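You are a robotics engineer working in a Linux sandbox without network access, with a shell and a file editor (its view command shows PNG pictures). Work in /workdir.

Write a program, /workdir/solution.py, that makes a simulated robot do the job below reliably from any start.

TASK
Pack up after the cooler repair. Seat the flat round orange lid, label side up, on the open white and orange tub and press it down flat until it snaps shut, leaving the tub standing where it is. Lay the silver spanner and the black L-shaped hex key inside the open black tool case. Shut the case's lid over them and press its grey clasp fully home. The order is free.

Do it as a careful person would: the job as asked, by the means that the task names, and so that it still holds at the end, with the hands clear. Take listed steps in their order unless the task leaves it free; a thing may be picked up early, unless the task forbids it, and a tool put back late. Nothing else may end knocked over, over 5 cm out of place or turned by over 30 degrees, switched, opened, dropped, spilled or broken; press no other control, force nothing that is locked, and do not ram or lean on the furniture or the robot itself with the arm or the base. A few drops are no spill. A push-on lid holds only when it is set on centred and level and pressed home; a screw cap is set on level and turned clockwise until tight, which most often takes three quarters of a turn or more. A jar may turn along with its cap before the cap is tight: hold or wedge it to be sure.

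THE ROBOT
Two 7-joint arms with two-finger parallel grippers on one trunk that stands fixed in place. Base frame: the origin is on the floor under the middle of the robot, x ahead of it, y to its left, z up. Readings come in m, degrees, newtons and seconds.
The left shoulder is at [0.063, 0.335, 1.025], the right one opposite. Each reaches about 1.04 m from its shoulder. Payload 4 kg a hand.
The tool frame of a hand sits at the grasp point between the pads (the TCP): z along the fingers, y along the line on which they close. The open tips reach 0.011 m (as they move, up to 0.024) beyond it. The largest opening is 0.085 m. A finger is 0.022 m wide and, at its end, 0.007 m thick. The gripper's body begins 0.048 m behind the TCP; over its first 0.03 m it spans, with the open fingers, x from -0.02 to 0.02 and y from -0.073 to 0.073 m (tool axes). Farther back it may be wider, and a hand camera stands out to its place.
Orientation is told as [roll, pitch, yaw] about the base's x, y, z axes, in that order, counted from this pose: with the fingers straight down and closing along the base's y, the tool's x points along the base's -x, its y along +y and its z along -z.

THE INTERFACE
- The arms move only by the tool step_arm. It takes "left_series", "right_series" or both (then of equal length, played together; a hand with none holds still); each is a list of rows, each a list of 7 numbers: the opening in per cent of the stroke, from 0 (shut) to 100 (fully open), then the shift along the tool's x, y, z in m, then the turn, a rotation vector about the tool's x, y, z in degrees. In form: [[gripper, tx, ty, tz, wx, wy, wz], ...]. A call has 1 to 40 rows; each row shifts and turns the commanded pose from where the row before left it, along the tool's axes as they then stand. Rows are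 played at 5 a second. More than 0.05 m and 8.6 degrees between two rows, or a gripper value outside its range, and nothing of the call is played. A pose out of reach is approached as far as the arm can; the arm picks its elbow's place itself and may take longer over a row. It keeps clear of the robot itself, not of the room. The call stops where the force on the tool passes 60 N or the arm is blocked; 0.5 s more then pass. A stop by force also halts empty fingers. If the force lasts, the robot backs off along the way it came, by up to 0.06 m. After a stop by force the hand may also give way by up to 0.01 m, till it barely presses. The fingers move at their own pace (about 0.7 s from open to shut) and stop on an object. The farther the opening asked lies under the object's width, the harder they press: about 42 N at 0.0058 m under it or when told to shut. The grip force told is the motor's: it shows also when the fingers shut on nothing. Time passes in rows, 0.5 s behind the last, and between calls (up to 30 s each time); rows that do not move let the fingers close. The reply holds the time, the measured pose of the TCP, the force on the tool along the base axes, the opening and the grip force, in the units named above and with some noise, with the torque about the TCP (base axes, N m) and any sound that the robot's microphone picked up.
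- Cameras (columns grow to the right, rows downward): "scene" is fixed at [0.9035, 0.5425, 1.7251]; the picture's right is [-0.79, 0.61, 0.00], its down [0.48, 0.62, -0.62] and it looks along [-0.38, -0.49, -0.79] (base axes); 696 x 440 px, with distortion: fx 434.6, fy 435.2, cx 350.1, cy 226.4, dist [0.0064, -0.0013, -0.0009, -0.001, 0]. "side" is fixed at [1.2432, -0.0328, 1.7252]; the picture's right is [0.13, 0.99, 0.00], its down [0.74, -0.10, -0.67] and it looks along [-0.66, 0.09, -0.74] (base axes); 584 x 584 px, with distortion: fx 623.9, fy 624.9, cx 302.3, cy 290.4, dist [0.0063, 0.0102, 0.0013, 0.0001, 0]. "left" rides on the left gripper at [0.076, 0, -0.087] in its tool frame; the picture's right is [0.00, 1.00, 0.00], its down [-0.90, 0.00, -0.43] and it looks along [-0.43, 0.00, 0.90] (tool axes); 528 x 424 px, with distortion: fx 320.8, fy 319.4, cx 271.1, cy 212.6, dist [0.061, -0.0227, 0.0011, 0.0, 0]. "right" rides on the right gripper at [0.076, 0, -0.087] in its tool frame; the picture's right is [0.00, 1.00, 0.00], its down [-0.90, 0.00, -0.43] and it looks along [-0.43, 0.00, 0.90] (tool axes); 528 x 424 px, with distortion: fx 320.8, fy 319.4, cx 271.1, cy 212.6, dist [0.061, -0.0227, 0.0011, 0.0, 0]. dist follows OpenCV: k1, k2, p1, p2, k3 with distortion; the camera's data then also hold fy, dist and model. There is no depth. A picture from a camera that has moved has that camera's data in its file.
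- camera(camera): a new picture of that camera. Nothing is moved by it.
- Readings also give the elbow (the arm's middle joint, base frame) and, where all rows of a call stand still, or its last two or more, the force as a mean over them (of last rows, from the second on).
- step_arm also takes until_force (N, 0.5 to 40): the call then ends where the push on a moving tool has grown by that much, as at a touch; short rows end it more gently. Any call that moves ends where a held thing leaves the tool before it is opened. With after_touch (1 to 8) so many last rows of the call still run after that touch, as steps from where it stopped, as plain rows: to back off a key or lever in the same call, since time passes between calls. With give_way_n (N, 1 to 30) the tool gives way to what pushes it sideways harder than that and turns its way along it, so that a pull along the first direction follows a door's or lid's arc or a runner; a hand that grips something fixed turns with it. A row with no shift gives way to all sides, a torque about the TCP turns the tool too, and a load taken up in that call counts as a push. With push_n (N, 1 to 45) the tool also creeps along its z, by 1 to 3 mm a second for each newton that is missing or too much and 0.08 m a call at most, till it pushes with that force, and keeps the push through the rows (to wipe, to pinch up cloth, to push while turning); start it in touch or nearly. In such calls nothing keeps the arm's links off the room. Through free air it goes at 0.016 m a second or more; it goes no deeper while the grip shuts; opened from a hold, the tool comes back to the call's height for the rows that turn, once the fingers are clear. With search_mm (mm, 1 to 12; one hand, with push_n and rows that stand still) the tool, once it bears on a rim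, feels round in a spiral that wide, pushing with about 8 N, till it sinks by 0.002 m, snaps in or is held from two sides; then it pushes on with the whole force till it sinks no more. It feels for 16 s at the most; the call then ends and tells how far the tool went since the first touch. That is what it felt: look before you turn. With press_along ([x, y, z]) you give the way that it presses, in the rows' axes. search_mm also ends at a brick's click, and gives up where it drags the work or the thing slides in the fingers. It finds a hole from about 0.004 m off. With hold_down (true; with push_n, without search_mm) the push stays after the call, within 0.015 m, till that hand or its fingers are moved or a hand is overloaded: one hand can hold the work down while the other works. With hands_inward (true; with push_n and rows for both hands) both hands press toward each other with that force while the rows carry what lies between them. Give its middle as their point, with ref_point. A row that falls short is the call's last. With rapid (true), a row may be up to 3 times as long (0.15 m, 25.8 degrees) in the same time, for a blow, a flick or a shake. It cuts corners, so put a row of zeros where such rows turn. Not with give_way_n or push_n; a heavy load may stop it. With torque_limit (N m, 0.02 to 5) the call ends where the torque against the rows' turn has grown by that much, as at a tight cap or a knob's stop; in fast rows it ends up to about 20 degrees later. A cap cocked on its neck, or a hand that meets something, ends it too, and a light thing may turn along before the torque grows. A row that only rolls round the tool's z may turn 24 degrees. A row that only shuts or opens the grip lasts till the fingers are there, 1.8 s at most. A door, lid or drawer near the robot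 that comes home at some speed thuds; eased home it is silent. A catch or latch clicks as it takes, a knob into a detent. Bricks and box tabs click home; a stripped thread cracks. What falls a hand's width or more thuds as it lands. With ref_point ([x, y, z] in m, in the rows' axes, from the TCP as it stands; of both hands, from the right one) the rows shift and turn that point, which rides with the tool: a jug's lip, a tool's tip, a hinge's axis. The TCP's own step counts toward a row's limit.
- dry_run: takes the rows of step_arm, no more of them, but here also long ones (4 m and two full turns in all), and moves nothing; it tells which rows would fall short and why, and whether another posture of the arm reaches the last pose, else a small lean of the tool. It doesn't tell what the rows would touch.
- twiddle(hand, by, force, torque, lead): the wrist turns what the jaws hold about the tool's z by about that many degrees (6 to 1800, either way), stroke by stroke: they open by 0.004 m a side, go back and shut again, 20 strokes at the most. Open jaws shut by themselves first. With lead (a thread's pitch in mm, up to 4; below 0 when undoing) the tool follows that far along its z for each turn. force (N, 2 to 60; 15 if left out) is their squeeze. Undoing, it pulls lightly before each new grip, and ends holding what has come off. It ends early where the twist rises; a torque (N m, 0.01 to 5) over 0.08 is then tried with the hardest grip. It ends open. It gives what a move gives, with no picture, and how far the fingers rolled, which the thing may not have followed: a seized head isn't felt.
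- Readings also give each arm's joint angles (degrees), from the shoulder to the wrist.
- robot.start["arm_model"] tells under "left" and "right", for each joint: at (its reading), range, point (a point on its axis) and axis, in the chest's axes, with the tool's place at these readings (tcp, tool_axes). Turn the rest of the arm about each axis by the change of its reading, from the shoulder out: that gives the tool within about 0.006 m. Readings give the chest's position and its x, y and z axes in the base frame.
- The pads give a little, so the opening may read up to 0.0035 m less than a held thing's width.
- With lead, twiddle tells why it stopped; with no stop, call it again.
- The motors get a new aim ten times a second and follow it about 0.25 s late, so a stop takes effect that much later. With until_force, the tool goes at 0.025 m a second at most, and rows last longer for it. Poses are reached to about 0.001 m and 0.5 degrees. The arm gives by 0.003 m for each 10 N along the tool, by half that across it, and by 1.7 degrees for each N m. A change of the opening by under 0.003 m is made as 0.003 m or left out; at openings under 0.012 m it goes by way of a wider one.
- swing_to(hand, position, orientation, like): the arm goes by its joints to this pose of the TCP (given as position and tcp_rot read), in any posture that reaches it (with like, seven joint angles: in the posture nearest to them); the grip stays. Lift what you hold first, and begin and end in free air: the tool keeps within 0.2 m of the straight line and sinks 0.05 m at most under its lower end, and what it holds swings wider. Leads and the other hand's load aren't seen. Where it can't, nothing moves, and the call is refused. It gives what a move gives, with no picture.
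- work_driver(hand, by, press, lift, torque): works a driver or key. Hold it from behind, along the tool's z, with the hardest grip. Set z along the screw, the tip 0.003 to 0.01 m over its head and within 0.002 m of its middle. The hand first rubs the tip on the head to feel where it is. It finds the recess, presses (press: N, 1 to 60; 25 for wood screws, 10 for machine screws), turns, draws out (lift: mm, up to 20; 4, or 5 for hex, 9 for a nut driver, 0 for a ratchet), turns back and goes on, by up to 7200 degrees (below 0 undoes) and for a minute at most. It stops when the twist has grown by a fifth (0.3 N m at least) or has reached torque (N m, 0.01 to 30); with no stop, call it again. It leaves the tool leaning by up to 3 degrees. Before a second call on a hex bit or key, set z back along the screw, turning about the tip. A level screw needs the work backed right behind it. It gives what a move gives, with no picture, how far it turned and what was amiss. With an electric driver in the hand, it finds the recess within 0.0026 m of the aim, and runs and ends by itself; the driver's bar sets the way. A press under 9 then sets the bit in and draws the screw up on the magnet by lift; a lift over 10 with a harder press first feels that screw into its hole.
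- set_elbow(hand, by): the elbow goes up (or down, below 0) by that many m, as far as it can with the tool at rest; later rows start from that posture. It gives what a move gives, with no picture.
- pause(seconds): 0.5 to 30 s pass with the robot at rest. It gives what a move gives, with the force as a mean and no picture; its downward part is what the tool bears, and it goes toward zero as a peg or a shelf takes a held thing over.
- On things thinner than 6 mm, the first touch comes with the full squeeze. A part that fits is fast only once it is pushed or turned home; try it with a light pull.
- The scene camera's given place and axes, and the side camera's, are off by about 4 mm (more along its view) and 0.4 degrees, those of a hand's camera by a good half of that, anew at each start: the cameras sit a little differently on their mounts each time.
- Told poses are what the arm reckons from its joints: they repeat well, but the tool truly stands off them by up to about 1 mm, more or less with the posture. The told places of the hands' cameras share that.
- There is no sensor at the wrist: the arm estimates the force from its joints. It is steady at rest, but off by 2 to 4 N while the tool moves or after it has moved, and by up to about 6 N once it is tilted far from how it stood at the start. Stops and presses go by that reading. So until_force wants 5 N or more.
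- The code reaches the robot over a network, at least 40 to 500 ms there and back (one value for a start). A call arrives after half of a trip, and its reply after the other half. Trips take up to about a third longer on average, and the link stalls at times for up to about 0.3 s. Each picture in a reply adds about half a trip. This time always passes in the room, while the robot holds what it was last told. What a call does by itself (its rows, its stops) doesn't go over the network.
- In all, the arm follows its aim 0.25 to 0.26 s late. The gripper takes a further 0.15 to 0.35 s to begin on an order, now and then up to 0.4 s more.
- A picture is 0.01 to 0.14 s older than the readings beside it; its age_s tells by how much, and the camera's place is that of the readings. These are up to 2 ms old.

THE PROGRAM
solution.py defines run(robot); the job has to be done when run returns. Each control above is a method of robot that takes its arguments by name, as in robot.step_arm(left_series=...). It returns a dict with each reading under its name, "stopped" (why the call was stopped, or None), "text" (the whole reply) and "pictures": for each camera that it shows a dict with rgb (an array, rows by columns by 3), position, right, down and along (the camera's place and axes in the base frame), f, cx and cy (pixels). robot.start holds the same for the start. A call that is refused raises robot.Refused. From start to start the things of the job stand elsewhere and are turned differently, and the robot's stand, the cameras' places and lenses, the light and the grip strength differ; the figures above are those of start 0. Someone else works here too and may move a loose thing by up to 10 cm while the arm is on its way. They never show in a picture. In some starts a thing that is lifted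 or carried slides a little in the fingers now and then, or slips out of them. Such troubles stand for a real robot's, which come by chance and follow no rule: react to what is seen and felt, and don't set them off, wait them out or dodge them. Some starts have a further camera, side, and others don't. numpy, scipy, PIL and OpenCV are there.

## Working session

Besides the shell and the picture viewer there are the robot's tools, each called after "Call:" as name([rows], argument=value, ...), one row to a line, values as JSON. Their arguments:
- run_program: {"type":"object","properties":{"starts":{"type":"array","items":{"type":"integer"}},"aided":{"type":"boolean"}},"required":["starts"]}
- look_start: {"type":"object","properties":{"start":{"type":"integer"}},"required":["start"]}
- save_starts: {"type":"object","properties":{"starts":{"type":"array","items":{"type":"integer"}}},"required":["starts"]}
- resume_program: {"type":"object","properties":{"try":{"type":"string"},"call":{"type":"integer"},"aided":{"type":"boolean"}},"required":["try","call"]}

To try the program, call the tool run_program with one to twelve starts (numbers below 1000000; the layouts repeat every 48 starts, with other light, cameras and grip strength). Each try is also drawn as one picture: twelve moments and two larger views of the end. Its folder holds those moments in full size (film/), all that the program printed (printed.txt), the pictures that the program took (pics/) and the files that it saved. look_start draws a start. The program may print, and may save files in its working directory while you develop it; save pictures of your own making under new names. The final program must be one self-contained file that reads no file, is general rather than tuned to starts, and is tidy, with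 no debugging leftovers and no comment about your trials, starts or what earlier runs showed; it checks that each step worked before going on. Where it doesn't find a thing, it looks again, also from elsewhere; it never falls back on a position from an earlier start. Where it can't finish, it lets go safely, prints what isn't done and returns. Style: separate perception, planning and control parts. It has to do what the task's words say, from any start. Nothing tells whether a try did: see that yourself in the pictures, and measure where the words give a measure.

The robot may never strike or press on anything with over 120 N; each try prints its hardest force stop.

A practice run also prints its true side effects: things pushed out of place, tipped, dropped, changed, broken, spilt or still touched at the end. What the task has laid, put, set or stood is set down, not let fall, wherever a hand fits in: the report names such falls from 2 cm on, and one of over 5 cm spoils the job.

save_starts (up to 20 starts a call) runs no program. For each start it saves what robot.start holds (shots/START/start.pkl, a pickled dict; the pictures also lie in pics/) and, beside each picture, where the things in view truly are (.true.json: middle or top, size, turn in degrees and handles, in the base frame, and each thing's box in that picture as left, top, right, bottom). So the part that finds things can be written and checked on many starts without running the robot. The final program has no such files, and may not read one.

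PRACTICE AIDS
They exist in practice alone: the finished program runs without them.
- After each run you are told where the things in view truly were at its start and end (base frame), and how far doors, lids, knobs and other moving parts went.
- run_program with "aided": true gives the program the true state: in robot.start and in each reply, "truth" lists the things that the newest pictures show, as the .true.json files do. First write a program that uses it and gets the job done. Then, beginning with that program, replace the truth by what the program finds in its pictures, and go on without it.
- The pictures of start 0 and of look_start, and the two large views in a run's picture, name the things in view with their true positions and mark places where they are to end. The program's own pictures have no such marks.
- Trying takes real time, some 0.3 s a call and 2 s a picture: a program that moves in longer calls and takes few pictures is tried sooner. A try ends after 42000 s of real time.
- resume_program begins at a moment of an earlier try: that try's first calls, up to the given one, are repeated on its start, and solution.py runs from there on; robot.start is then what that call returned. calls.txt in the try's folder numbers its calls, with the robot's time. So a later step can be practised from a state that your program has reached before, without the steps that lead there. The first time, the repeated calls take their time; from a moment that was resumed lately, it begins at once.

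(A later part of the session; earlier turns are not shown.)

```bash
cd /workdir && wc -l src/*.py && diff -rq src tmp/src_061; cat mk.sh; cat src/p0*.py src/p1*.py
```

```text
   132 src/p0_head.py
   264 src/p1_things.py
   662 src/p2_perception.py
   920 src/p3_planning.py
   837 src/p4_control.py
    51 src/p5_job.py
  2866 total
Files src/p2_perception.py and tmp/src_061/p2_perception.py differ
Files src/p3_planning.py and tmp/src_061/p3_planning.py differ
Files src/p4_control.py and tmp/src_061/p4_control.py differ
#!/bin/bash
cd /workdir; cat src/p*.py "$@" > solution.py; python3 -m pyflakes solution.py 2>/dev/null | head; python3 -c "import ast;ast.parse(open('solution.py').read())"
"""Pack up after the cooler repair.

The spanner and the hex key are laid in the tool case, the case is eased shut and
its clasp pressed home, and the orange lid is seated on the tub and snapped on.

Parts: geometry, the things' shapes, perception, planning, control, the job.
Lengths are in metres in the base frame, angles in degrees unless they are joints'.
"""
import contextlib
import copy
import heapq
import itertools
import re
from collections import defaultdict, namedtuple

import cv2
import numpy as np
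from scipy import ndimage
from scipy.spatial.distance import cdist
from scipy.spatial.transform import Rotation

# ================================================================ geometry

UP = np.array([0.0, 0.0, 1.0])
FINGERS_DOWN = np.diag([-1.0, 1.0, -1.0])
HANDS = ("left", "right")

Pose = namedtuple("Pose", "p R")    # place, and axes as columns


def other_hand(hand):
    return "right" if hand == "left" else "left"


def unit(v):
    return np.asarray(v, float) / np.linalg.norm(v)


def cos(angle):
    return np.cos(np.radians(angle))


def sin(angle):
    return np.sin(np.radians(angle))


def heading(yaw):
    """The level direction at this yaw."""
    return np.stack([cos(yaw), sin(yaw), np.zeros_like(yaw, float)], -1)


def yaw_of(v):
    return np.degrees(np.arctan2(v[1], v[0]))


def wrapped(angle, period=360):
    return (angle + period / 2) % period - period / 2


def turn(axis, angle):
    return Rotation.from_rotvec(np.radians(angle) * unit(axis)).as_matrix()


def yawed(yaw):
    c, s = cos(yaw), sin(yaw)
    return np.array([[c, -s, 0.0], [s, c, 0.0], [0.0, 0.0, 1.0]])


def turn_between(R, Q):
    """The rotation vector, in R's own axes, that takes R to Q."""
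    return Rotation.from_matrix(R.T @ Q).as_rotvec(degrees=True)


def tool_axes(z, x):
    """Axes with the fingers along z and the camera's side as near to x as can be."""
    z = unit(z)
    x = unit(x - z * (x @ z))
    return np.column_stack([x, np.cross(z, x), z])


def leaning(lean, yaw):
    """The fingers' direction, tipped from straight down toward this yaw."""
    return sin(lean) * heading(yaw) - cos(lean) * UP


def shifted(pose, by):
    return Pose(pose.p + by, pose.R)


def level_gap(a, b):
    return float(np.hypot(a[0] - b[0], a[1] - b[1]))


def between(a, b, step, step_turn):
    """Poses along the straight way from a to b, without a itself."""
    spin = turn_between(a.R, b.R)
    n = int(max(np.linalg.norm(b.p - a.p) / step, np.linalg.norm(spin) / step_turn)) + 1
    parts = np.arange(1, n + 1) / n
    turns = Rotation.from_rotvec(np.outer(parts, spin), degrees=True).as_matrix()
    return [Pose(a.p + t * (b.p - a.p), a.R @ Q) for t, Q in zip(parts, turns)]


def traced(poses, step=0.03, step_turn=12):
    """The way through these poses in small steps."""
    return poses[:1] + [x for a, b in zip(poses, poses[1:]) for x in between(a, b, step, step_turn)]


class Block:
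    """A box, whose upright edges may be rounded out by a radius: with no width, a cylinder."""

    def __init__(self, centre, half, axes=np.eye(3), radius=0.0, margin=0.005):
        self.centre, self.half, self.axes = np.asarray(centre, float), np.asarray(half, float), axes
        self.radius, self.margin = radius, margin

    @classmethod
    def spanning(cls, origin, axes, low, high, **more):
        low, high = np.array(low), np.array(high)
        return cls(origin + axes @ (low + high) / 2, (high - low) / 2, axes, **more)

    def distance(self, points):
        out = np.abs((points - self.centre) @ self.axes) - self.half
        side = np.hypot(np.maximum(out[..., 0], 0), np.maximum(out[..., 1], 0)) - self.radius
        return np.hypot(np.maximum(side, 0), np.maximum(out[..., 2], 0))

    def corners(self, grow=0.0):
        signs = np.array(list(itertools.product((-1, 1), repeat=3)))
        points = signs * (self.half + grow)
        if self.radius:
            points = (points[:, None] + self.radius * heading(np.arange(0, 360, 30))).reshape(-1, 3)
        return self.centre + points @ self.axes.T


# ================================================================ the things' shapes

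BENCH = 0.880               # height of the bench top
LID_RADIUS = 0.059
LID_HEIGHT = 0.0095
LID_SKIRT = 0.007           # how deep the lid is hollow from below
LABEL_RADIUS = 0.0415
TUB_RADIUS = 0.055
TUB_HEIGHT = 0.089
LID_ON_TUB = 0.094          # height of the lid's top while it lies loose on the tub


def on_bench(x, y, height=0.0):
    return np.array([x, y, BENCH + height])


def upright_cylinder(foot, radius, height, margin=0.005):
    return Block(foot + UP * height / 2, (0, 0, height / 2), radius=radius, margin=margin)


def tub_block(rim):
    return upright_cylinder(on_bench(*rim[:2]), TUB_RADIUS, TUB_HEIGHT)


def lid_block(top):
    return upright_cylinder(top - UP * LID_HEIGHT, LID_RADIUS, LID_HEIGHT, margin=0.002)


class Placed:
    """Something that stands on the bench, with its own level axes."""

    def __init__(self, x, y, yaw):
        self.origin, self.yaw, self.axes = on_bench(x, y), yaw, yawed(yaw)

    def at(self, *local):
        return self.origin + np.array(local, float).squeeze() @ self.axes.T

    def box(self, low, high, **more):
        return Block.spanning(self.origin, self.axes, low, high, **more)

    def moved_from(self, before):
        """How far it has moved, with a turn counted at a tenth of a metre from its middle."""
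        return level_gap(self.origin, before.origin) + 0.1 * np.radians(abs(wrapped(self.yaw - before.yaw)))


class Bench(Placed):
    """The bench, from its front left corner; its x leads inward from the front edge."""

    def depth(self, points):
        return (points - self.origin) @ self.axes[:, 0]

    def holds(self, points):
        local = (points - self.origin) @ self.axes
        return (local[..., 0] > 0) & (local[..., 1] < 0)

    def blocks(self):
        return {"bench": self.box((0, -2.2, -0.3), (1.2, 0, 0), margin=0.002),
                "chair": self.box((0.15, 0.02, -0.5), (1.2, 0.6, 0.12), margin=0.01)}


class Cooler(Placed):
    HALF = np.array([0.162, 0.275])
    RED_HEIGHT, HEIGHT = 0.19, 0.315

    def red_part(self):
        return self.box((*-self.HALF, 0), (*self.HALF, self.RED_HEIGHT))

    def blocks(self):
        wide, long = self.HALF
        return {"cooler": self.box((-wide, -long, 0), (wide, long, self.HEIGHT), margin=0.018),
                "cooler handles": self.box((-0.085, -long - 0.035, 0), (0.085, long + 0.035, 0.1), margin=0.01),
                "cooler latch": self.box((-wide - 0.025, -0.06, 0), (wide + 0.025, 0.06, 0.08), margin=0.01)}


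class Case(Placed):
    """The tool case, from the middle of its floor; its x leads from the hinge to the clasp."""
    HALF = np.array([0.098, 0.129])
    INNER = np.array([0.09, 0.12])
    FLOOR, WALL, TOP = 0.004, 0.026, 0.035
    HINGE = np.array([-0.101, 0.0, 0.028])
    CLASP = np.array([0.1035, 0.0, 0.012])
    FLAP_LENGTH, FLAP_WIDTH = 0.030, 0.028
    LID_LENGTH = 0.2
    STAYS_OPEN = (90, 105)      # the lid stands by itself between these angles
    LIDS = ("case lid", "case lid laid back")   # names of the blocks for those two places of the lid

    def __init__(self, x, y, yaw, opening, opening_in_doubt=False):
        super().__init__(x, y, yaw)
        self.opening, self.opening_in_doubt = opening, opening_in_doubt

    def put(self, x, y, yaw):
        return Case(x, y, yaw, self.opening, self.opening_in_doubt)

    def lid_axes(self, opening):
        c, s = cos(opening), sin(opening)
        return self.axes @ np.array([[c, 0, -s], [0, 1, 0], [s, 0, c]])

    def tray(self):
        return self.box((*-self.HALF, 0), (*self.HALF, self.WALL), margin=0.002)

    def lid(self, opening=None):
        axes = self.lid_axes(self.opening if opening is None else opening)
        return Block.spanning(self.at(self.HINGE), axes, (0.002, -self.HALF[1], -0.002),
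                              (self.LID_LENGTH, self.HALF[1], 0.007), margin=0.004)

    def lids(self):
        """The lid, in all the places where it may be."""
        return [self.lid(opening) for opening in (self.STAYS_OPEN if self.opening_in_doubt else [self.opening])]

    def shell(self):
        return [self.tray(), self.lid()]

    def outlined(self):
        """The blocks whose edges show against the bench, each with the spacing of the points to look at."""
        body = self.box((*-self.HALF, 0.004), (*self.HALF, (self.WALL if self.opening else self.TOP) - 0.001))
        flap = self.box((self.HALF[0], -self.FLAP_WIDTH / 2, 0.012), (0.133, self.FLAP_WIDTH / 2, 0.019))
        return [(body, 0.014), (flap, 0.004)]

    def floor(self):
        return self.box((*-self.INNER, self.FLOOR), (*self.INNER, self.FLOOR))

    def flap(self):
        """The clasp, as it sticks out when it is open."""
        half = self.FLAP_WIDTH / 2
        return self.box((self.HALF[0], -half, 0.006), (self.CLASP[0] + self.FLAP_LENGTH, half, 0.016), margin=0.002)

    def handle(self):
        return self.box((-0.055, -self.HALF[1] - 0.037, 0), (0.055, -self.HALF[1], 0.02), margin=0.002)

    def blocks(self):
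        lids = dict(zip(self.LIDS, self.lids()))
        return {"case": self.tray(), "case handle": self.handle(), "clasp": self.flap(), **lids}

    def room_inside(self, points):
        """How far these points lie inside the walls, at the least."""
        return (self.INNER - np.abs((points - self.origin) @ self.axes)[..., :2]).min((-1, -2))

    def is_over_wall(self, points, slack=0.0):
        local = np.abs((points - self.origin) @ self.axes)[..., :2]
        return (local < self.HALF + slack).all(-1) & (local > self.INNER - slack).any(-1)

    def bears(self, tool):
        """Whether a wall may be under some part of the tool."""
        return self.is_over_wall(tool.outline(), 0.002).any()

    def crosses_wall(self, points, yaw):
        """Whether a bar at this yaw would cross the wall that is nearest to each point, not run along it."""
        nearest = np.abs(np.abs((points - self.origin) @ self.axes)[..., :2] - self.HALF).argmin(-1)
        return np.abs(heading(yaw) @ self.axes)[nearest] > sin(25)

    def level_at(self, point):
        """The height of what is under the point: the case's floor, or the bench."""
        return self.FLOOR if self.room_inside(point[None]) > -0.004 else 0.0

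    def walls(self):
        (x, y), (far_x, far_y) = self.INNER, self.HALF
        spans = (((x, -far_y), (far_x, far_y)), ((-far_x, -far_y), (-x, far_y)),
                 ((-far_x, y), (far_x, far_y)), ((-far_x, -far_y), (far_x, -y)))
        return [self.box((*low, 0), (*high, self.WALL)) for low, high in spans]


ON_BENCH, IN_CASE, ACROSS_WALL = 0.0, Case.FLOOR, 0.017    # the levels at which a tool's middle may lie


class Tool(Placed):
    """A flat tool, from the place where it is best gripped; its x runs along the shaft."""

    def __init__(self, kind, x, y, yaw, mirrored=False, level=ON_BENCH):
        super().__init__(x, y, yaw)
        self.kind, self.mirrored = kind, mirrored
        self.level = level      # of what it lies on, or its lower end

    def outline(self):
        """Points along the tool's middle line."""
        return self.at(self.kind.spine * (1, -1 if self.mirrored else 1, 0))

    def block(self):
        spine = self.kind.spine * (1, -1 if self.mirrored else 1, 0)
        rim = (self.kind.grip_width / 2, self.kind.grip_width, 0)
        return self.box(spine.min(0) - rim, spine.max(0) + rim + (self.level + self.kind.thickness) * UP)

    def near_ends(self):
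        """Points on its top, a finger's half width short of each end."""
        points = np.array([(*place, 0) - 0.013 * heading(yaw) for place, yaw in self.kind.ends])
        return self.at(points * (1, -1 if self.mirrored else 1, 0)) + (self.level + self.kind.thickness) * UP

    def put(self, origin, spin):
        return Tool(self.kind, *origin[:2], self.yaw + spin, self.mirrored, self.level)

    def riding(self, before, after):
        """Where it lies once the thing that it lies in has moved."""
        return self.put(after.at((self.origin - before.origin) @ before.axes), after.yaw - before.yaw)


class ToolKind:
    """A tool's shape: straight bars (from, to, width), and free ends (place, direction)."""

    def __init__(self, name, bars, ends, grip_width, thickness):
        self.name, self.grip_width, self.thickness = name, grip_width, thickness
        self.bars, self.ends = bars, ends
        self.spine = np.vstack([np.linspace((*a, 0), (*b, 0), 13) for a, b, _ in bars])


SPANNER = ToolKind("spanner", [((-0.072, 0), (0.072, 0), 0.012)],
                   [((-0.074, 0), 180), ((0.074, 0), 0)], grip_width=0.011, thickness=0.007)
HEX_KEY = ToolKind("hex key", [((-0.054, 0), (0.036, 0), 0.005), ((0.038, 0.006), (0.038, 0.031), 0.005)],
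                   [((-0.055, 0), 180), ((0.038, 0.033), 90)], grip_width=0.005, thickness=0.005)
TOOLS = (SPANNER, HEX_KEY)


def on_spanner(x, y):
    """Which of these points lie on a spanner whose jaw points along x."""
    ring, jaw = np.hypot(x + 0.0645, y), np.hypot(x - 0.062, y)
    shank = (np.abs(y) < 0.0052 + 0.015 * x) & (np.abs(x) < 0.057)
    return shank | ((ring > 0.005) & (ring < 0.0095)) | ((jaw < 0.013) & ((x < 0.061) | (np.abs(y) > 0.0055)))


class Scene:
    """What is known of the bench and the things on it. Of lid and tub: the middle of the top.

    tools holds those that lie on the bench, stowed those that lie in the case, by their kind.
    """

    def __init__(self):
        self.bench = self.cooler = self.case = self.tub = self.lid = None
        self.tools, self.stowed, self.clutter = {}, {}, []
        self.seen_close = {}        # tools that a close look has shown elsewhere than they were thought to be
        self.last_known = {}        # for each kind of tool, the place where it was last seen or held
        self.swept = []             # tools, as they lay when a finger went along the top of the case's wall
        self.case_in_sight = self.clasp_is_stiff = self.lid_upturned = False
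        self.case_home = None       # where the case is to be left
        self.case_handled = False   # whether the robot has touched it since it was last seen

    def lid_is_on_tub(self):
        return self.lid is not None and self.lid[2] > BENCH + TUB_HEIGHT

    def may_lean(self, tool):
        """Whether the tool may lean on the case's wall; one that a sweep has left alone does not."""
        return self.case.bears(tool) and all(level_gap(tool.origin, old.origin) > 0.008 for old in self.swept)

    def move_case(self, case):
        if self.case is None:
            self.case_home = case.origin
        elif not self.case_handled and level_gap(case.origin, self.case.origin) > 0.02:
            self.case_home = self.case_home + case.origin - self.case.origin    # someone else wants it there
        self.stowed = {kind: tool.riding(self.case, case) for kind, tool in self.stowed.items()}
        self.case, self.case_handled = case, False

    def blocks(self):
        blocks = {f"clutter {i}": block for i, block in enumerate(self.clutter)}
        for thing in (self.bench, self.cooler, self.case):
            blocks.update(thing.blocks() if thing else {})
        if self.tub is not None:
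            blocks["tub"] = tub_block(self.tub)
        if self.lid is not None:
            blocks["lid"] = lid_block(self.lid)
        return blocks

    def standing(self, but=()):
        """The things on the bench, which hide it from a camera."""
        return [block for name, block in self.blocks().items()
                if not name.startswith(("bench", "chair", "clutter", *but))]
```

```bash
cd /workdir && sed -n 1,480p src/p3*.py
```

```text
# ================================================================ planning

STROKE = 0.085      # the gripper's largest opening


def tip_reach(opening):
    """How far the finger tips stand beyond the TCP; they swing forward as they shut."""
    return np.sqrt(0.0575 ** 2 - (0.037 - (STROKE - opening) / 2) ** 2) - 0.033


FINGER_BALLS = 10   # so many of a hand's balls, the first ones, are its fingers


def hand_balls(opening):
    """Balls (x, y, z, radius in the tool's axes) that fill the hand up to the wrist."""
    tip, half = tip_reach(opening), opening / 2
    finger = [(x, half + 0.004, tip - back, 0.007) for x in (-0.005, 0.005) for back in (0.007, 0.019)]
    finger += [(0, half + 0.008, tip - 0.033, 0.013)]
    linkage = [(0, half + 0.015, tip - 0.05, 0.018), (0, 0.039 + 0.38 * half, -0.052, 0.02),
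               (0, 0.046 + 0.15 * half, -0.075, 0.019), (0.056, 0.027, -0.15, 0.024)]
    middle = [(0, 0, -0.07, 0.028), (-0.04, 0, -0.1, 0.024), (0.081, 0, -0.097, 0.026),
              (0.056, 0, -0.15, 0.024), (0, 0, -0.31, 0.06)]
    middle += [(0, 0, z, 0.043) for z in (-0.11, -0.145, -0.18, -0.215, -0.255)]
    mirror = np.array([1, -1, 1, 1])
    return np.vstack([finger, finger * mirror, linkage, linkage * mirror, middle])


def carried(balls, poses):
    """The balls in the base frame, for each of these poses of the tool."""
    places, axes = np.array([pose.p for pose in poses]), np.array([pose.R for pose in poses])
    centres = places[:, None] + np.einsum("nij,bj->nbi", axes, balls[:, :3])
    return np.concatenate([centres, np.broadcast_to(balls[:, 3:], (*centres.shape[:2], 1))], -1)


class Arm:
    """One arm's kinematics, from the model that the robot gives. Joint angles are in radians."""
    WRIST = 0.31    # from the wrist's middle to the TCP

    def __init__(self, start, hand):
        model, chest = start["arm_model"][hand], np.array(start["chest axes"]).T
        origin = np.array(start["chest position"])
        self.zero = np.radians(model["at"])
        self.low, self.high = np.radians(model["range"]).T
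        self.points = np.array(model["point"]) @ chest.T + origin
        self.axes = np.array([unit(axis) for axis in model["axis"]]) @ chest.T
        self.tool = Pose(chest @ model["tcp"] + origin,
                         Rotation.from_matrix(chest @ np.array(model["tool_axes"]).T).as_matrix())
        self.cross = np.array([np.cross(np.eye(3), axis) for axis in self.axes])
        self.shoulder = self.points[1]

    def forward(self, q):
        """The tool's pose, and a point on each joint's axis and that axis."""
        d = (q - self.zero)[:, None, None]
        turns = np.eye(3) + np.sin(d) * self.cross + (1 - np.cos(d)) * self.cross @ self.cross
        R, t = np.eye(3), np.zeros(3)
        points, axes = np.empty((7, 3)), np.empty((7, 3))
        for i in range(7):
            points[i], axes[i] = R @ self.points[i] + t, R @ self.axes[i]
            R = R @ turns[i]
            t = points[i] - R @ self.points[i]
        return Pose(R @ self.tool.p + t, R @ self.tool.R), points, axes

    def link_balls(self, q):
        """Balls that fill the forearm and the outer part of the upper arm."""
        _, points, _ = self.forward(q)
        centres = np.vstack([np.linspace(points[5], points[3], 7)[1:], np.linspace(points[3], points[1], 8)[1:5]])
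        return np.column_stack([centres, np.full(len(centres), 0.055)])

    def balls(self, q, hand):
        """The hand's balls and the links', in this posture."""
        return np.vstack([carried(hand, [self.forward(q)[0]])[0], self.link_balls(q)])

    def stretch(self, poses):
        """How far the wrist is from the shoulder, for each pose."""
        return np.linalg.norm([pose.p - self.WRIST * pose.R[:, 2] - self.shoulder for pose in poses], axis=1)

    def give(self, point):
        """How far the arm gives for each newton at this point: the farther out, the softer it is."""
        return 0.0019 * level_gap(point, self.shoulder) ** 2

    def firmest_push(self, point):
        """The force that the arm can keep up there; where it gives by more, it counts as blocked."""
        return 0.039 / self.give(point)

    def solve(self, goal, q, rounds=25):
        """The posture near q that reaches the pose, whatever the joints' ranges; or None."""
        for _ in range(rounds):
            pose, points, axes = self.forward(q)
            error = np.r_[goal.p - pose.p, 0.3 * Rotation.from_matrix(goal.R @ pose.R.T).as_rotvec()]
            if error @ error < 1e-7:
                return q
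            J = np.vstack([np.cross(axes, pose.p - points).T, 0.3 * axes.T])
            change = J.T @ np.linalg.solve(J @ J.T + 1e-4 * np.eye(6), error)
            q = q + change * min(1, 0.5 / np.abs(change).max())
        return None

    def within(self, q, spare=0.07):
        return q is not None and (q > self.low + spare).all() and (q < self.high - spare).all()

    def follow(self, q, poses):
        """The postures that the arm runs through along these poses, or None if it cannot."""
        postures = []
        for pose in poses:
            before, q = q, self.solve(pose, q, 12)
            if not self.within(q) or np.abs(q - before).max() > 0.7:
                return None
            postures.append(q)
        return postures

    def strain(self, q):
        """How awkward a posture is: near the joints' ends, twisted, or with a straight wrist."""
        nearness = np.minimum(q - self.low, self.high - q)
        return (2 * np.sum(np.maximum(0.4 - nearness, 0) ** 2) + 0.1 * q[2] ** 2 + 0.015 * (q[4] ** 2 + q[6] ** 2)
                + max(0.3 - abs(q[5]), 0))

    def postures(self, pose):
        """Different postures that reach the pose with the elbow up, the easiest first."""
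        wrist = pose.p - self.WRIST * pose.R[:, 2] - self.shoulder
        found = []
        for twist, (roll, bend) in itertools.product((0, -0.7, 0.7), ((0, 1), (1.6, 1.2), (-1.6, 1.2), (0, -0.7))):
            q = np.array([-np.arctan2(wrist[1], wrist[0]) + twist, 0.4, twist, 1.5, roll, bend, 0.0])
            spin = self.forward(q)[0].R.T @ pose.R[:, 0]
            q[6] = np.arctan2(spin[1], spin[0])
            q = self.solve(pose, q)
            if q is not None:
                q = (q + np.pi) % (2 * np.pi) - np.pi
                if self.within(q) and all(np.abs(q - other).max() > 0.25 for other in found):
                    found.append(q)
        return sorted(found, key=self.strain)


class Option:
    """One way to do a step: a hand, the poses it goes through, and what that costs.

    touches names the things that the fingers may touch, ignores those left out of the check.
    load holds balls for what the hand carries. begun tells that the hand is in the first pose
    already. Further details become attributes.
    """

    def __init__(self, cost, hand, poses, opening=0.0, touches=(), ignores=(), load=None, begun=False, **details):
        self.cost, self.hand, self.poses, self.opening = cost, hand, poses, opening
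        self.touches, self.ignores, self.load, self.begun = touches, ignores, load, begun
        self.postures = self.route = None   # filled in by the planner; no route means a straight way
        vars(self).update(details)

    def resembles(self, other):
        mine, its = self.poses[0], other.poses[0]
        return (self.hand == other.hand and np.linalg.norm(mine.p - its.p) < 0.04
                and np.linalg.norm(turn_between(mine.R, its.R)) < 12)


def loaded_hand(opening, load):
    """A hand's balls with its load's put first, and how many of them are meant to touch things."""
    balls = hand_balls(opening)
    return (balls, FINGER_BALLS) if load is None else (np.vstack([load, balls]), FINGER_BALLS + len(load))


class Planner:
    """Picks among options those that the arm reaches clear of everything, and finds the way there."""
    ENOUGH_ROOM = 0.025
    TRAVEL_ROOMS = (0.06, 0.02)     # the room that is wished for on the way, and the least
    TIGHT_ROOMS = (0.012, 0.004, -0.004, -0.02)     # the blocks and balls are larger than what they stand for
    LONGEST, SHORTEST = 0.726, 0.25     # from shoulder to wrist

    def __init__(self, arms, scene, postures, failed=()):
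        self.arms, self.postures, self.failed, self.reserved = arms, dict(postures), failed, {}
        self.blocks, self.travel_rooms = scene.blocks(), self.TRAVEL_ROOMS
        self.blocks["pole"] = Block((-0.05, 0, 1.3), (0, 0, 0.6), radius=0.03, margin=0.015)
        self.blocks["platform"] = Block((0.05, 0, 0.7), (0.125, 0.46, 0.04), margin=0.015)
        for hand, arm in arms.items():
            self.blocks[hand + " shoulder"] = Block(arm.shoulder - 0.14 * UP, (0, 0, 0.16), radius=0.05)

    def supposing(self, hand, q):
        """A planner for the time when this arm stands in that posture."""
        later = copy.copy(self)
        later.postures = {**self.postures, hand: q}
        return later

    def with_blocks(self, changes):
        """A planner for the time when these things stand elsewhere, or are gone (None)."""
        later = copy.copy(self)
        later.blocks = {name: block for name, block in {**self.blocks, **changes}.items() if block}
        return later

    def squeezing(self):
        """A planner for a move that has to be made, even if the way is tight."""
        later = copy.copy(self)
        later.travel_rooms = self.TIGHT_ROOMS
        return later

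    def brushing(self):
        """A planner for work in a tight spot, which keeps no spare room between the hand and the case."""
        parts = {name: copy.copy(block) for name, block in self.blocks.items() if name.startswith(("case", "clasp"))}
        for block in parts.values():
            block.margin -= 0.008
        return self.with_blocks(parts)

    def reserving(self, plan):
        """A planner for the other arm, which keeps out of all the room that this plan needs."""
        later, arm = copy.copy(self), self.arms[plan.hand]
        balls = loaded_hand(plan.opening, plan.load)[0]
        postures = [self.postures[plan.hand], *plan.postures[::3], plan.postures[-1]]
        later.reserved = {plan.hand: np.vstack([arm.balls(q, balls) for q in postures])}
        return later

    def other_arm(self, hand):
        other = other_hand(hand)
        if other in self.reserved:
            return self.reserved[other]
        return self.arms[other].balls(self.postures[other], hand_balls(STROKE / 2))

    def gaps(self, balls, other_arm, touching=0, touches=(), ignores=()):
        """Things by poses: the clearance of these balls (poses by balls by 4), whose first ones may touch some."""
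        flat = balls.reshape(-1, 4)
        to_arm = cdist(flat[:, :3], other_arm[:, :3]) - flat[:, 3:] - other_arm[:, 3]
        gaps = [to_arm.reshape(len(balls), -1).min(1) - 0.015]
        for name, block in self.blocks.items():
            if name not in ignores:
                mine = balls[:, touching:] if name in touches else balls
                gaps.append((block.distance(mine[..., :3]) - mine[..., 3]).min(1) - block.margin)
        return np.array(gaps)

    def room(self, balls, other_arm):
        return self.gaps(balls, other_arm).min()

    def hand_gaps(self, option, poses, other_arm):
        balls, touching = loaded_hand(option.opening, option.load)
        return self.gaps(carried(balls, poses), other_arm, touching, option.touches, option.ignores)

    def crowding(self, room):
        """What it costs to have so little room."""
        return np.where(room > 0, 1.5 * np.maximum(1 - room / self.ENOUGH_ROOM, 0) ** 2, np.inf)

    def within_reach(self, option):
        stretch = self.arms[option.hand].stretch(option.poses)
        return self.SHORTEST < stretch.min() and stretch.max() < self.LONGEST

    def ranked(self, options, others):
        """The options that are in reach and clear of everything, the cheapest first."""
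        queue = sorted((option.cost, i, False, option) for i, option in enumerate(options))
        while queue:
            _, i, checked, option = heapq.heappop(queue)
            if checked:
                yield option
            elif self.within_reach(option):
                gaps = self.hand_gaps(option, traced(option.poses), others[option.hand])
                if option.begun:    # what is too near already only must not come nearer
                    gaps += np.maximum(0.004 - gaps[:, :1], 0)
                if gaps.min() > 0:
                    stretch = self.arms[option.hand].stretch(option.poses).max()
                    option.cost += self.crowding(gaps.min()) + 15 * max(stretch - 0.7, 0)
                    option.cost += 0.6 * sum(map(option.resembles, self.failed))
                    heapq.heappush(queue, (option.cost, i, True, option))

    def plans(self, options, tries=40):
        """The options that can be done, the best first, each with its postures and route."""
        others = {hand: self.other_arm(hand) for hand in HANDS}
        ready = []
        for option in itertools.chain(itertools.islice(self.ranked(options, others), tries), [None]):
            ready.sort(key=lambda plan: plan.cost)
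            while ready and (option is None or ready[0].cost < option.cost + 0.2 or len(ready) > 7):
                plan = ready.pop(0)
                if plan.route is None or self.find_route(plan, others[plan.hand]):
                    yield plan
            if option and self.find_postures(option, others[option.hand]):
                ready.append(option)

    def best(self, options):
        return next(self.plans(options), None)

    def travelling_hand(self, option):
        """Empty hands travel open, so that their camera sees."""
        return loaded_hand(STROKE if option.load is None else option.opening, option.load)[0]

    def clear_on_the_way(self, hand, postures, balls, other_arm, wanted):
        """Whether a way keeps its distance; near its ends, no more than the ends have is asked."""
        rooms = np.array([self.room(self.arms[hand].balls(q, balls)[None], other_arm) for q in postures])
        count = np.arange(len(rooms))
        asked = np.minimum(rooms[0] + 0.003 * count, rooms[-1] + 0.003 * count[::-1]) - 0.004
        return rooms[-1] > 0 and (rooms > np.minimum(asked, wanted)).all()

    def first_postures(self, option, other_arm):
        """Postures in the option's first pose, each with whether it takes a swing to get there."""
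        arm, now = self.arms[option.hand], self.postures[option.hand]
        if option.begun:
            return [(now, False)]
        firsts = [(q, True) for q in arm.postures(option.poses[0])[:4]]
        straight = arm.follow(now, between(arm.forward(now)[0], option.poses[0], 0.03, 8))
        if straight and self.clear_on_the_way(option.hand, [now] + straight, self.travelling_hand(option),
                                              other_arm, self.TRAVEL_ROOMS[0]):
            firsts.insert(0, (straight[-1], False))
        return firsts

    def find_postures(self, option, other_arm):
        arm, now = self.arms[option.hand], self.postures[option.hand]
        way, found = traced(option.poses), []
        for first, swung in self.first_postures(option, other_arm):
            postures = arm.follow(first, way)
            if postures and self.room(np.array([arm.link_balls(q) for q in postures]), other_arm) > 0.01:
                travel = swung * (0.25 + 0.04 * np.abs(first - now).max()) * (1 if option.load is None else 4)
                found.append((max(map(arm.strain, postures)) + travel, postures, [] if swung else None))
        if found:
            strain, option.postures, option.route = min(found, key=lambda entry: entry[0])
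            option.cost += strain
        return bool(found)

    def find_route(self, option, other_arm):
        return any(self.find_roomy_route(option, other_arm, wanted) for wanted in self.travel_rooms)

    def find_roomy_route(self, option, other_arm, wanted):
        """Postures to swing through to the option's first one: directly, or by way of higher ones."""
        hand, arm = option.hand, self.arms[option.hand]
        start, goal = self.postures[hand], option.postures[0]
        balls = self.travelling_hand(option)

        def raised(q):
            pose = arm.forward(q)[0]
            shifts = [0.1 * UP, -0.1 * pose.R[:, 2], 0.2 * UP - 0.06 * pose.R[:, 2], (1.27 - pose.p[2]) * UP]
            ways = [arm.follow(q, between(pose, shifted(pose, shift), 0.05, 90)) for shift in shifts]
            return [way[-1] for way in ways if way]

        def drawn_in(q):
            return np.array([q[0], -0.2, 0.0, 1.3, q[4], np.clip(q[5], -1.3, 1.3), q[6]])

        nodes = [start, goal] + raised(start) + raised(goal) + [drawn_in(start), drawn_in(goal)]
        queue, done = [(0.0, [0])], set()
        while queue:
            length, path = heapq.heappop(queue)
            if path[-1] in done:
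                continue
            if len(path) > 1:
                a, b = nodes[path[-2]], nodes[path[-1]]
                steps = np.linspace(a, b, int(np.abs(b - a).max() / 0.07) + 2)
                if not self.clear_on_the_way(hand, steps, balls, other_arm, wanted):
                    continue
            done.add(path[-1])
            if path[-1] == 1:
                option.route = [q for i, j in zip(path, path[1:]) for q in self.short_swings(arm, nodes[i], nodes[j])]
                return True
            for j in set(range(len(nodes))) - done:
                heapq.heappush(queue, (length + 0.3 + np.linalg.norm(nodes[j] - nodes[path[-1]]), path + [j]))
        return False

    def short_swings(self, arm, a, b):
        """The swing from a to b, cut into pieces in each of which the tool keeps near a straight line."""
        places = np.array([arm.forward(q)[0].p for q in np.linspace(a, b, 7)])
        astray = np.linalg.norm(places - np.linspace(places[0], places[-1], 7), axis=1).max()
        if astray < 0.1 and places[:, 2].min() > min(places[0, 2], places[-1, 2]) - 0.025:
            return [b]
        return self.short_swings(arm, a, (a + b) / 2) + self.short_swings(arm, (a + b) / 2, b)


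# ---------------------------------------------------------------- ways to look and to press

CAMERA_AIM = 15     # what lies this far from the fingers' direction shows above their tips
FINGER_HALF_WIDTH, FINGER_END = 0.011, 0.007
WIDE_SWIVELS = (0, -30, 30, -60, 60)    # of a leaning hand, off the direction from its shoulder


def survey_pose(y, x=0.44):
    """High over the bench's front, with the camera looking down and ahead."""
    return Pose(np.array([x, y, 1.35]), tool_axes(leaning(43, 0), heading(0)))


def parking_options(hand):
    """Out of the other arm's way, with a view of this side of the bench."""
    ys = (0.36, 0.46, 0.58) if hand == "left" else (-0.38, -0.48, -0.6)
    return [Option(i, hand, [survey_pose(y)], STROKE) for i, y in enumerate(ys)]


def viewing_options(planner, target, hands=HANDS, avoid=()):
    """Poses from which a hand's camera has a free sight of the target, away from the eyes in avoid."""
    for hand in hands:
        outward = yaw_of(target - planner.arms[hand].shoulder)
        other_arm = planner.other_arm(hand)
        for far, tilt, swivel in itertools.product((0.4, 0.5, 0.62, 0.74), (5, 18, 32, 44, 54), (0, -35, 35, -70, 70)):
            sight = leaning(tilt, outward + swivel)
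            eye = target - far * sight
            line = np.linspace(target - 0.12 * sight, eye, 10)
            if planner.room(np.column_stack([line, np.linspace(0.05, 0.02, 10)])[None], other_arm) < -0.01:
                continue
            across = np.cross(UP, heading(outward + swivel))
            R = tool_axes(turn(across, -CAMERA_AIM) @ sight, heading(outward + swivel) + UP)
            seen_before = sum(np.linalg.norm(eye - old) < 0.15 for old in avoid)
            yield Option(tilt / 50 + abs(swivel) / 300 + far + seen_before, hand,
                         [Pose(eye - R @ CAMERA_PLACE, R)], STROKE)


def tip_on(point, R, opening=0.0):
    """The pose in which the lowest part of the finger tips is on the point."""
    half = np.array([FINGER_HALF_WIDTH, opening / 2 + FINGER_END])
    lowest = -half * np.clip(R[2, :2] / 0.15, -1, 1)
    tips = point - R[:, :2] @ lowest
    tips[2] = point[2] + np.abs(R[2, :2]) @ half
    return Pose(tips - tip_reach(opening) * R[:, 2], R)


def backed_off(pose, far):
    return shifted(pose, -far * pose.R[:, 2])


def fingertip_axes(planner, hand, point, leans, swivels):
    """(cost, axes) for shut fingers that come down on a point: upright and unturned costs least."""
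    outward = yaw_of(point - planner.arms[hand].shoulder)
    for lean in leans:
        for swivel, spin in itertools.product(swivels if lean else (0,), (0, -60, 60, -110, 110)):
            R = tool_axes(leaning(lean, outward + swivel), heading(outward + swivel)) @ yawed(spin)
            yield lean / 50 + abs(swivel) / 400 + abs(spin) / 300, R


def stroke_options(planner, points, touches, leans=(0, 12, 22, 31, 38), swivels=(0, -30, 30)):
    """Shut finger tips come down on the first point and go on through the others."""
    for hand in HANDS:
        for cost, R in fingertip_axes(planner, hand, points[0], leans, swivels):
            poses = [tip_on(point, R) for point in points]
            yield Option(cost, hand, [backed_off(poses[0], 0.12), *poses, shifted(poses[-1], 0.03 * UP),
                                      backed_off(poses[-1], 0.1)], touches=touches)


# ---------------------------------------------------------------- ways to stow a tool

CARRY_HEIGHT = 0.048    # just over the case's wall: a tool that slips does not fall far
OVER_LID = 0.265


def tool_opening(kind):
    return kind.grip_width + 0.019


def tool_grip_pose(tool, off_middle, lean, roll, side):
    """The fingers across the tool's shaft; they lean along it, and are rolled about it."""
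    point, rolled = tool.at(off_middle, 0, tool.level), turn(tool.axes[:, 0], roll)
    pose = tip_on(point, tool_axes(leaning(lean, tool.yaw), side * tool.axes[:, 0]), tool.kind.grip_width)
    lower_tip = (tool_opening(tool.kind) / 2 + FINGER_END) * sin(abs(roll))
    return Pose(point + rolled @ (pose.p - point) + lower_tip * UP, rolled @ pose.R)


def lifted_tool(tool, grip):
    return shifted(grip, (CARRY_HEIGHT - tool.level) * UP)


def tool_grip_options(tool, scene):
    """A flat tool is held by the whole ends of upright fingers, or by their corners: not in between.

    At the case, it is held off its middle if that keeps the fingers clear of the walls and of what lies inside.
    Where a wall raises it, the hand may also be rolled.
    """
    case, opening = scene.case, tool_opening(tool.kind)
    at_case = case.tray().distance(tool.origin) < 0.03
    in_the_way = case.walls() + [other.block() for other in scene.stowed.values()]
    (start, _), (end, _), _ = tool.kind.bars[0]
    places = [x for x in (0, -0.014, 0.014, -0.028, 0.028, -0.042, 0.042)
              if start + 0.01 < x < end - 0.007 and case.level_at(tool.at(x, 0, 0)) == tool.level] if at_case else [0]
    rolls = (0, -12, 12, -20, 20) if scene.may_lean(tool) else [0]
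    for off_middle, lean, roll, side in itertools.product(places, (0, -22, 22, -28, 28, -35, 35), rolls, (1, -1)):
        grip = tool_grip_pose(tool, off_middle, lean, roll, side)
        fingers = carried(hand_balls(opening)[:FINGER_BALLS], [grip])[0]
        room = min((block.distance(fingers[:, :3]) - fingers[:, 3]).min() for block in in_the_way)
        for hand in HANDS if room > 0.002 else ():
            yield Option(abs(lean) / 40 + abs(roll) / 8 + 15 * abs(off_middle) + 80 * max(0.008 - room, 0), hand,
                         [backed_off(grip, 0.11), grip, lifted_tool(tool, grip)], opening,
                         ("bench", "case") if at_case else ("bench",), off_middle=off_middle, slant=(lean, roll, side))


def tool_load(tool, grip):
    """Balls for the held tool, in the hand's axes."""
    centres = (tool.outline() + UP * (tool.level + 0.003) - grip.p) @ grip.R
    return np.column_stack([centres, np.full(len(centres), 0.011)])


def carrying_ways(case, a, b):
    """Corner points of ways between two poses: straight, or else round an end of the case's lid, or over it."""
    def rises(R):
        """Straight up, or back along the fingers."""
        return [(OVER_LID - CARRY_HEIGHT) * way / way[2] for way in (UP, R[:, 2])]

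    yield [a.p, b.p]
    if case.lid().distance(np.linspace(a.p, b.p, 12)).min() < 0.15:
        hinge, height = Case.HINGE[0], a.p[2] - BENCH
        faces = [np.sign((pose.p - case.origin) @ case.axes[:, 0] - hinge) for pose in (a, b)]
```

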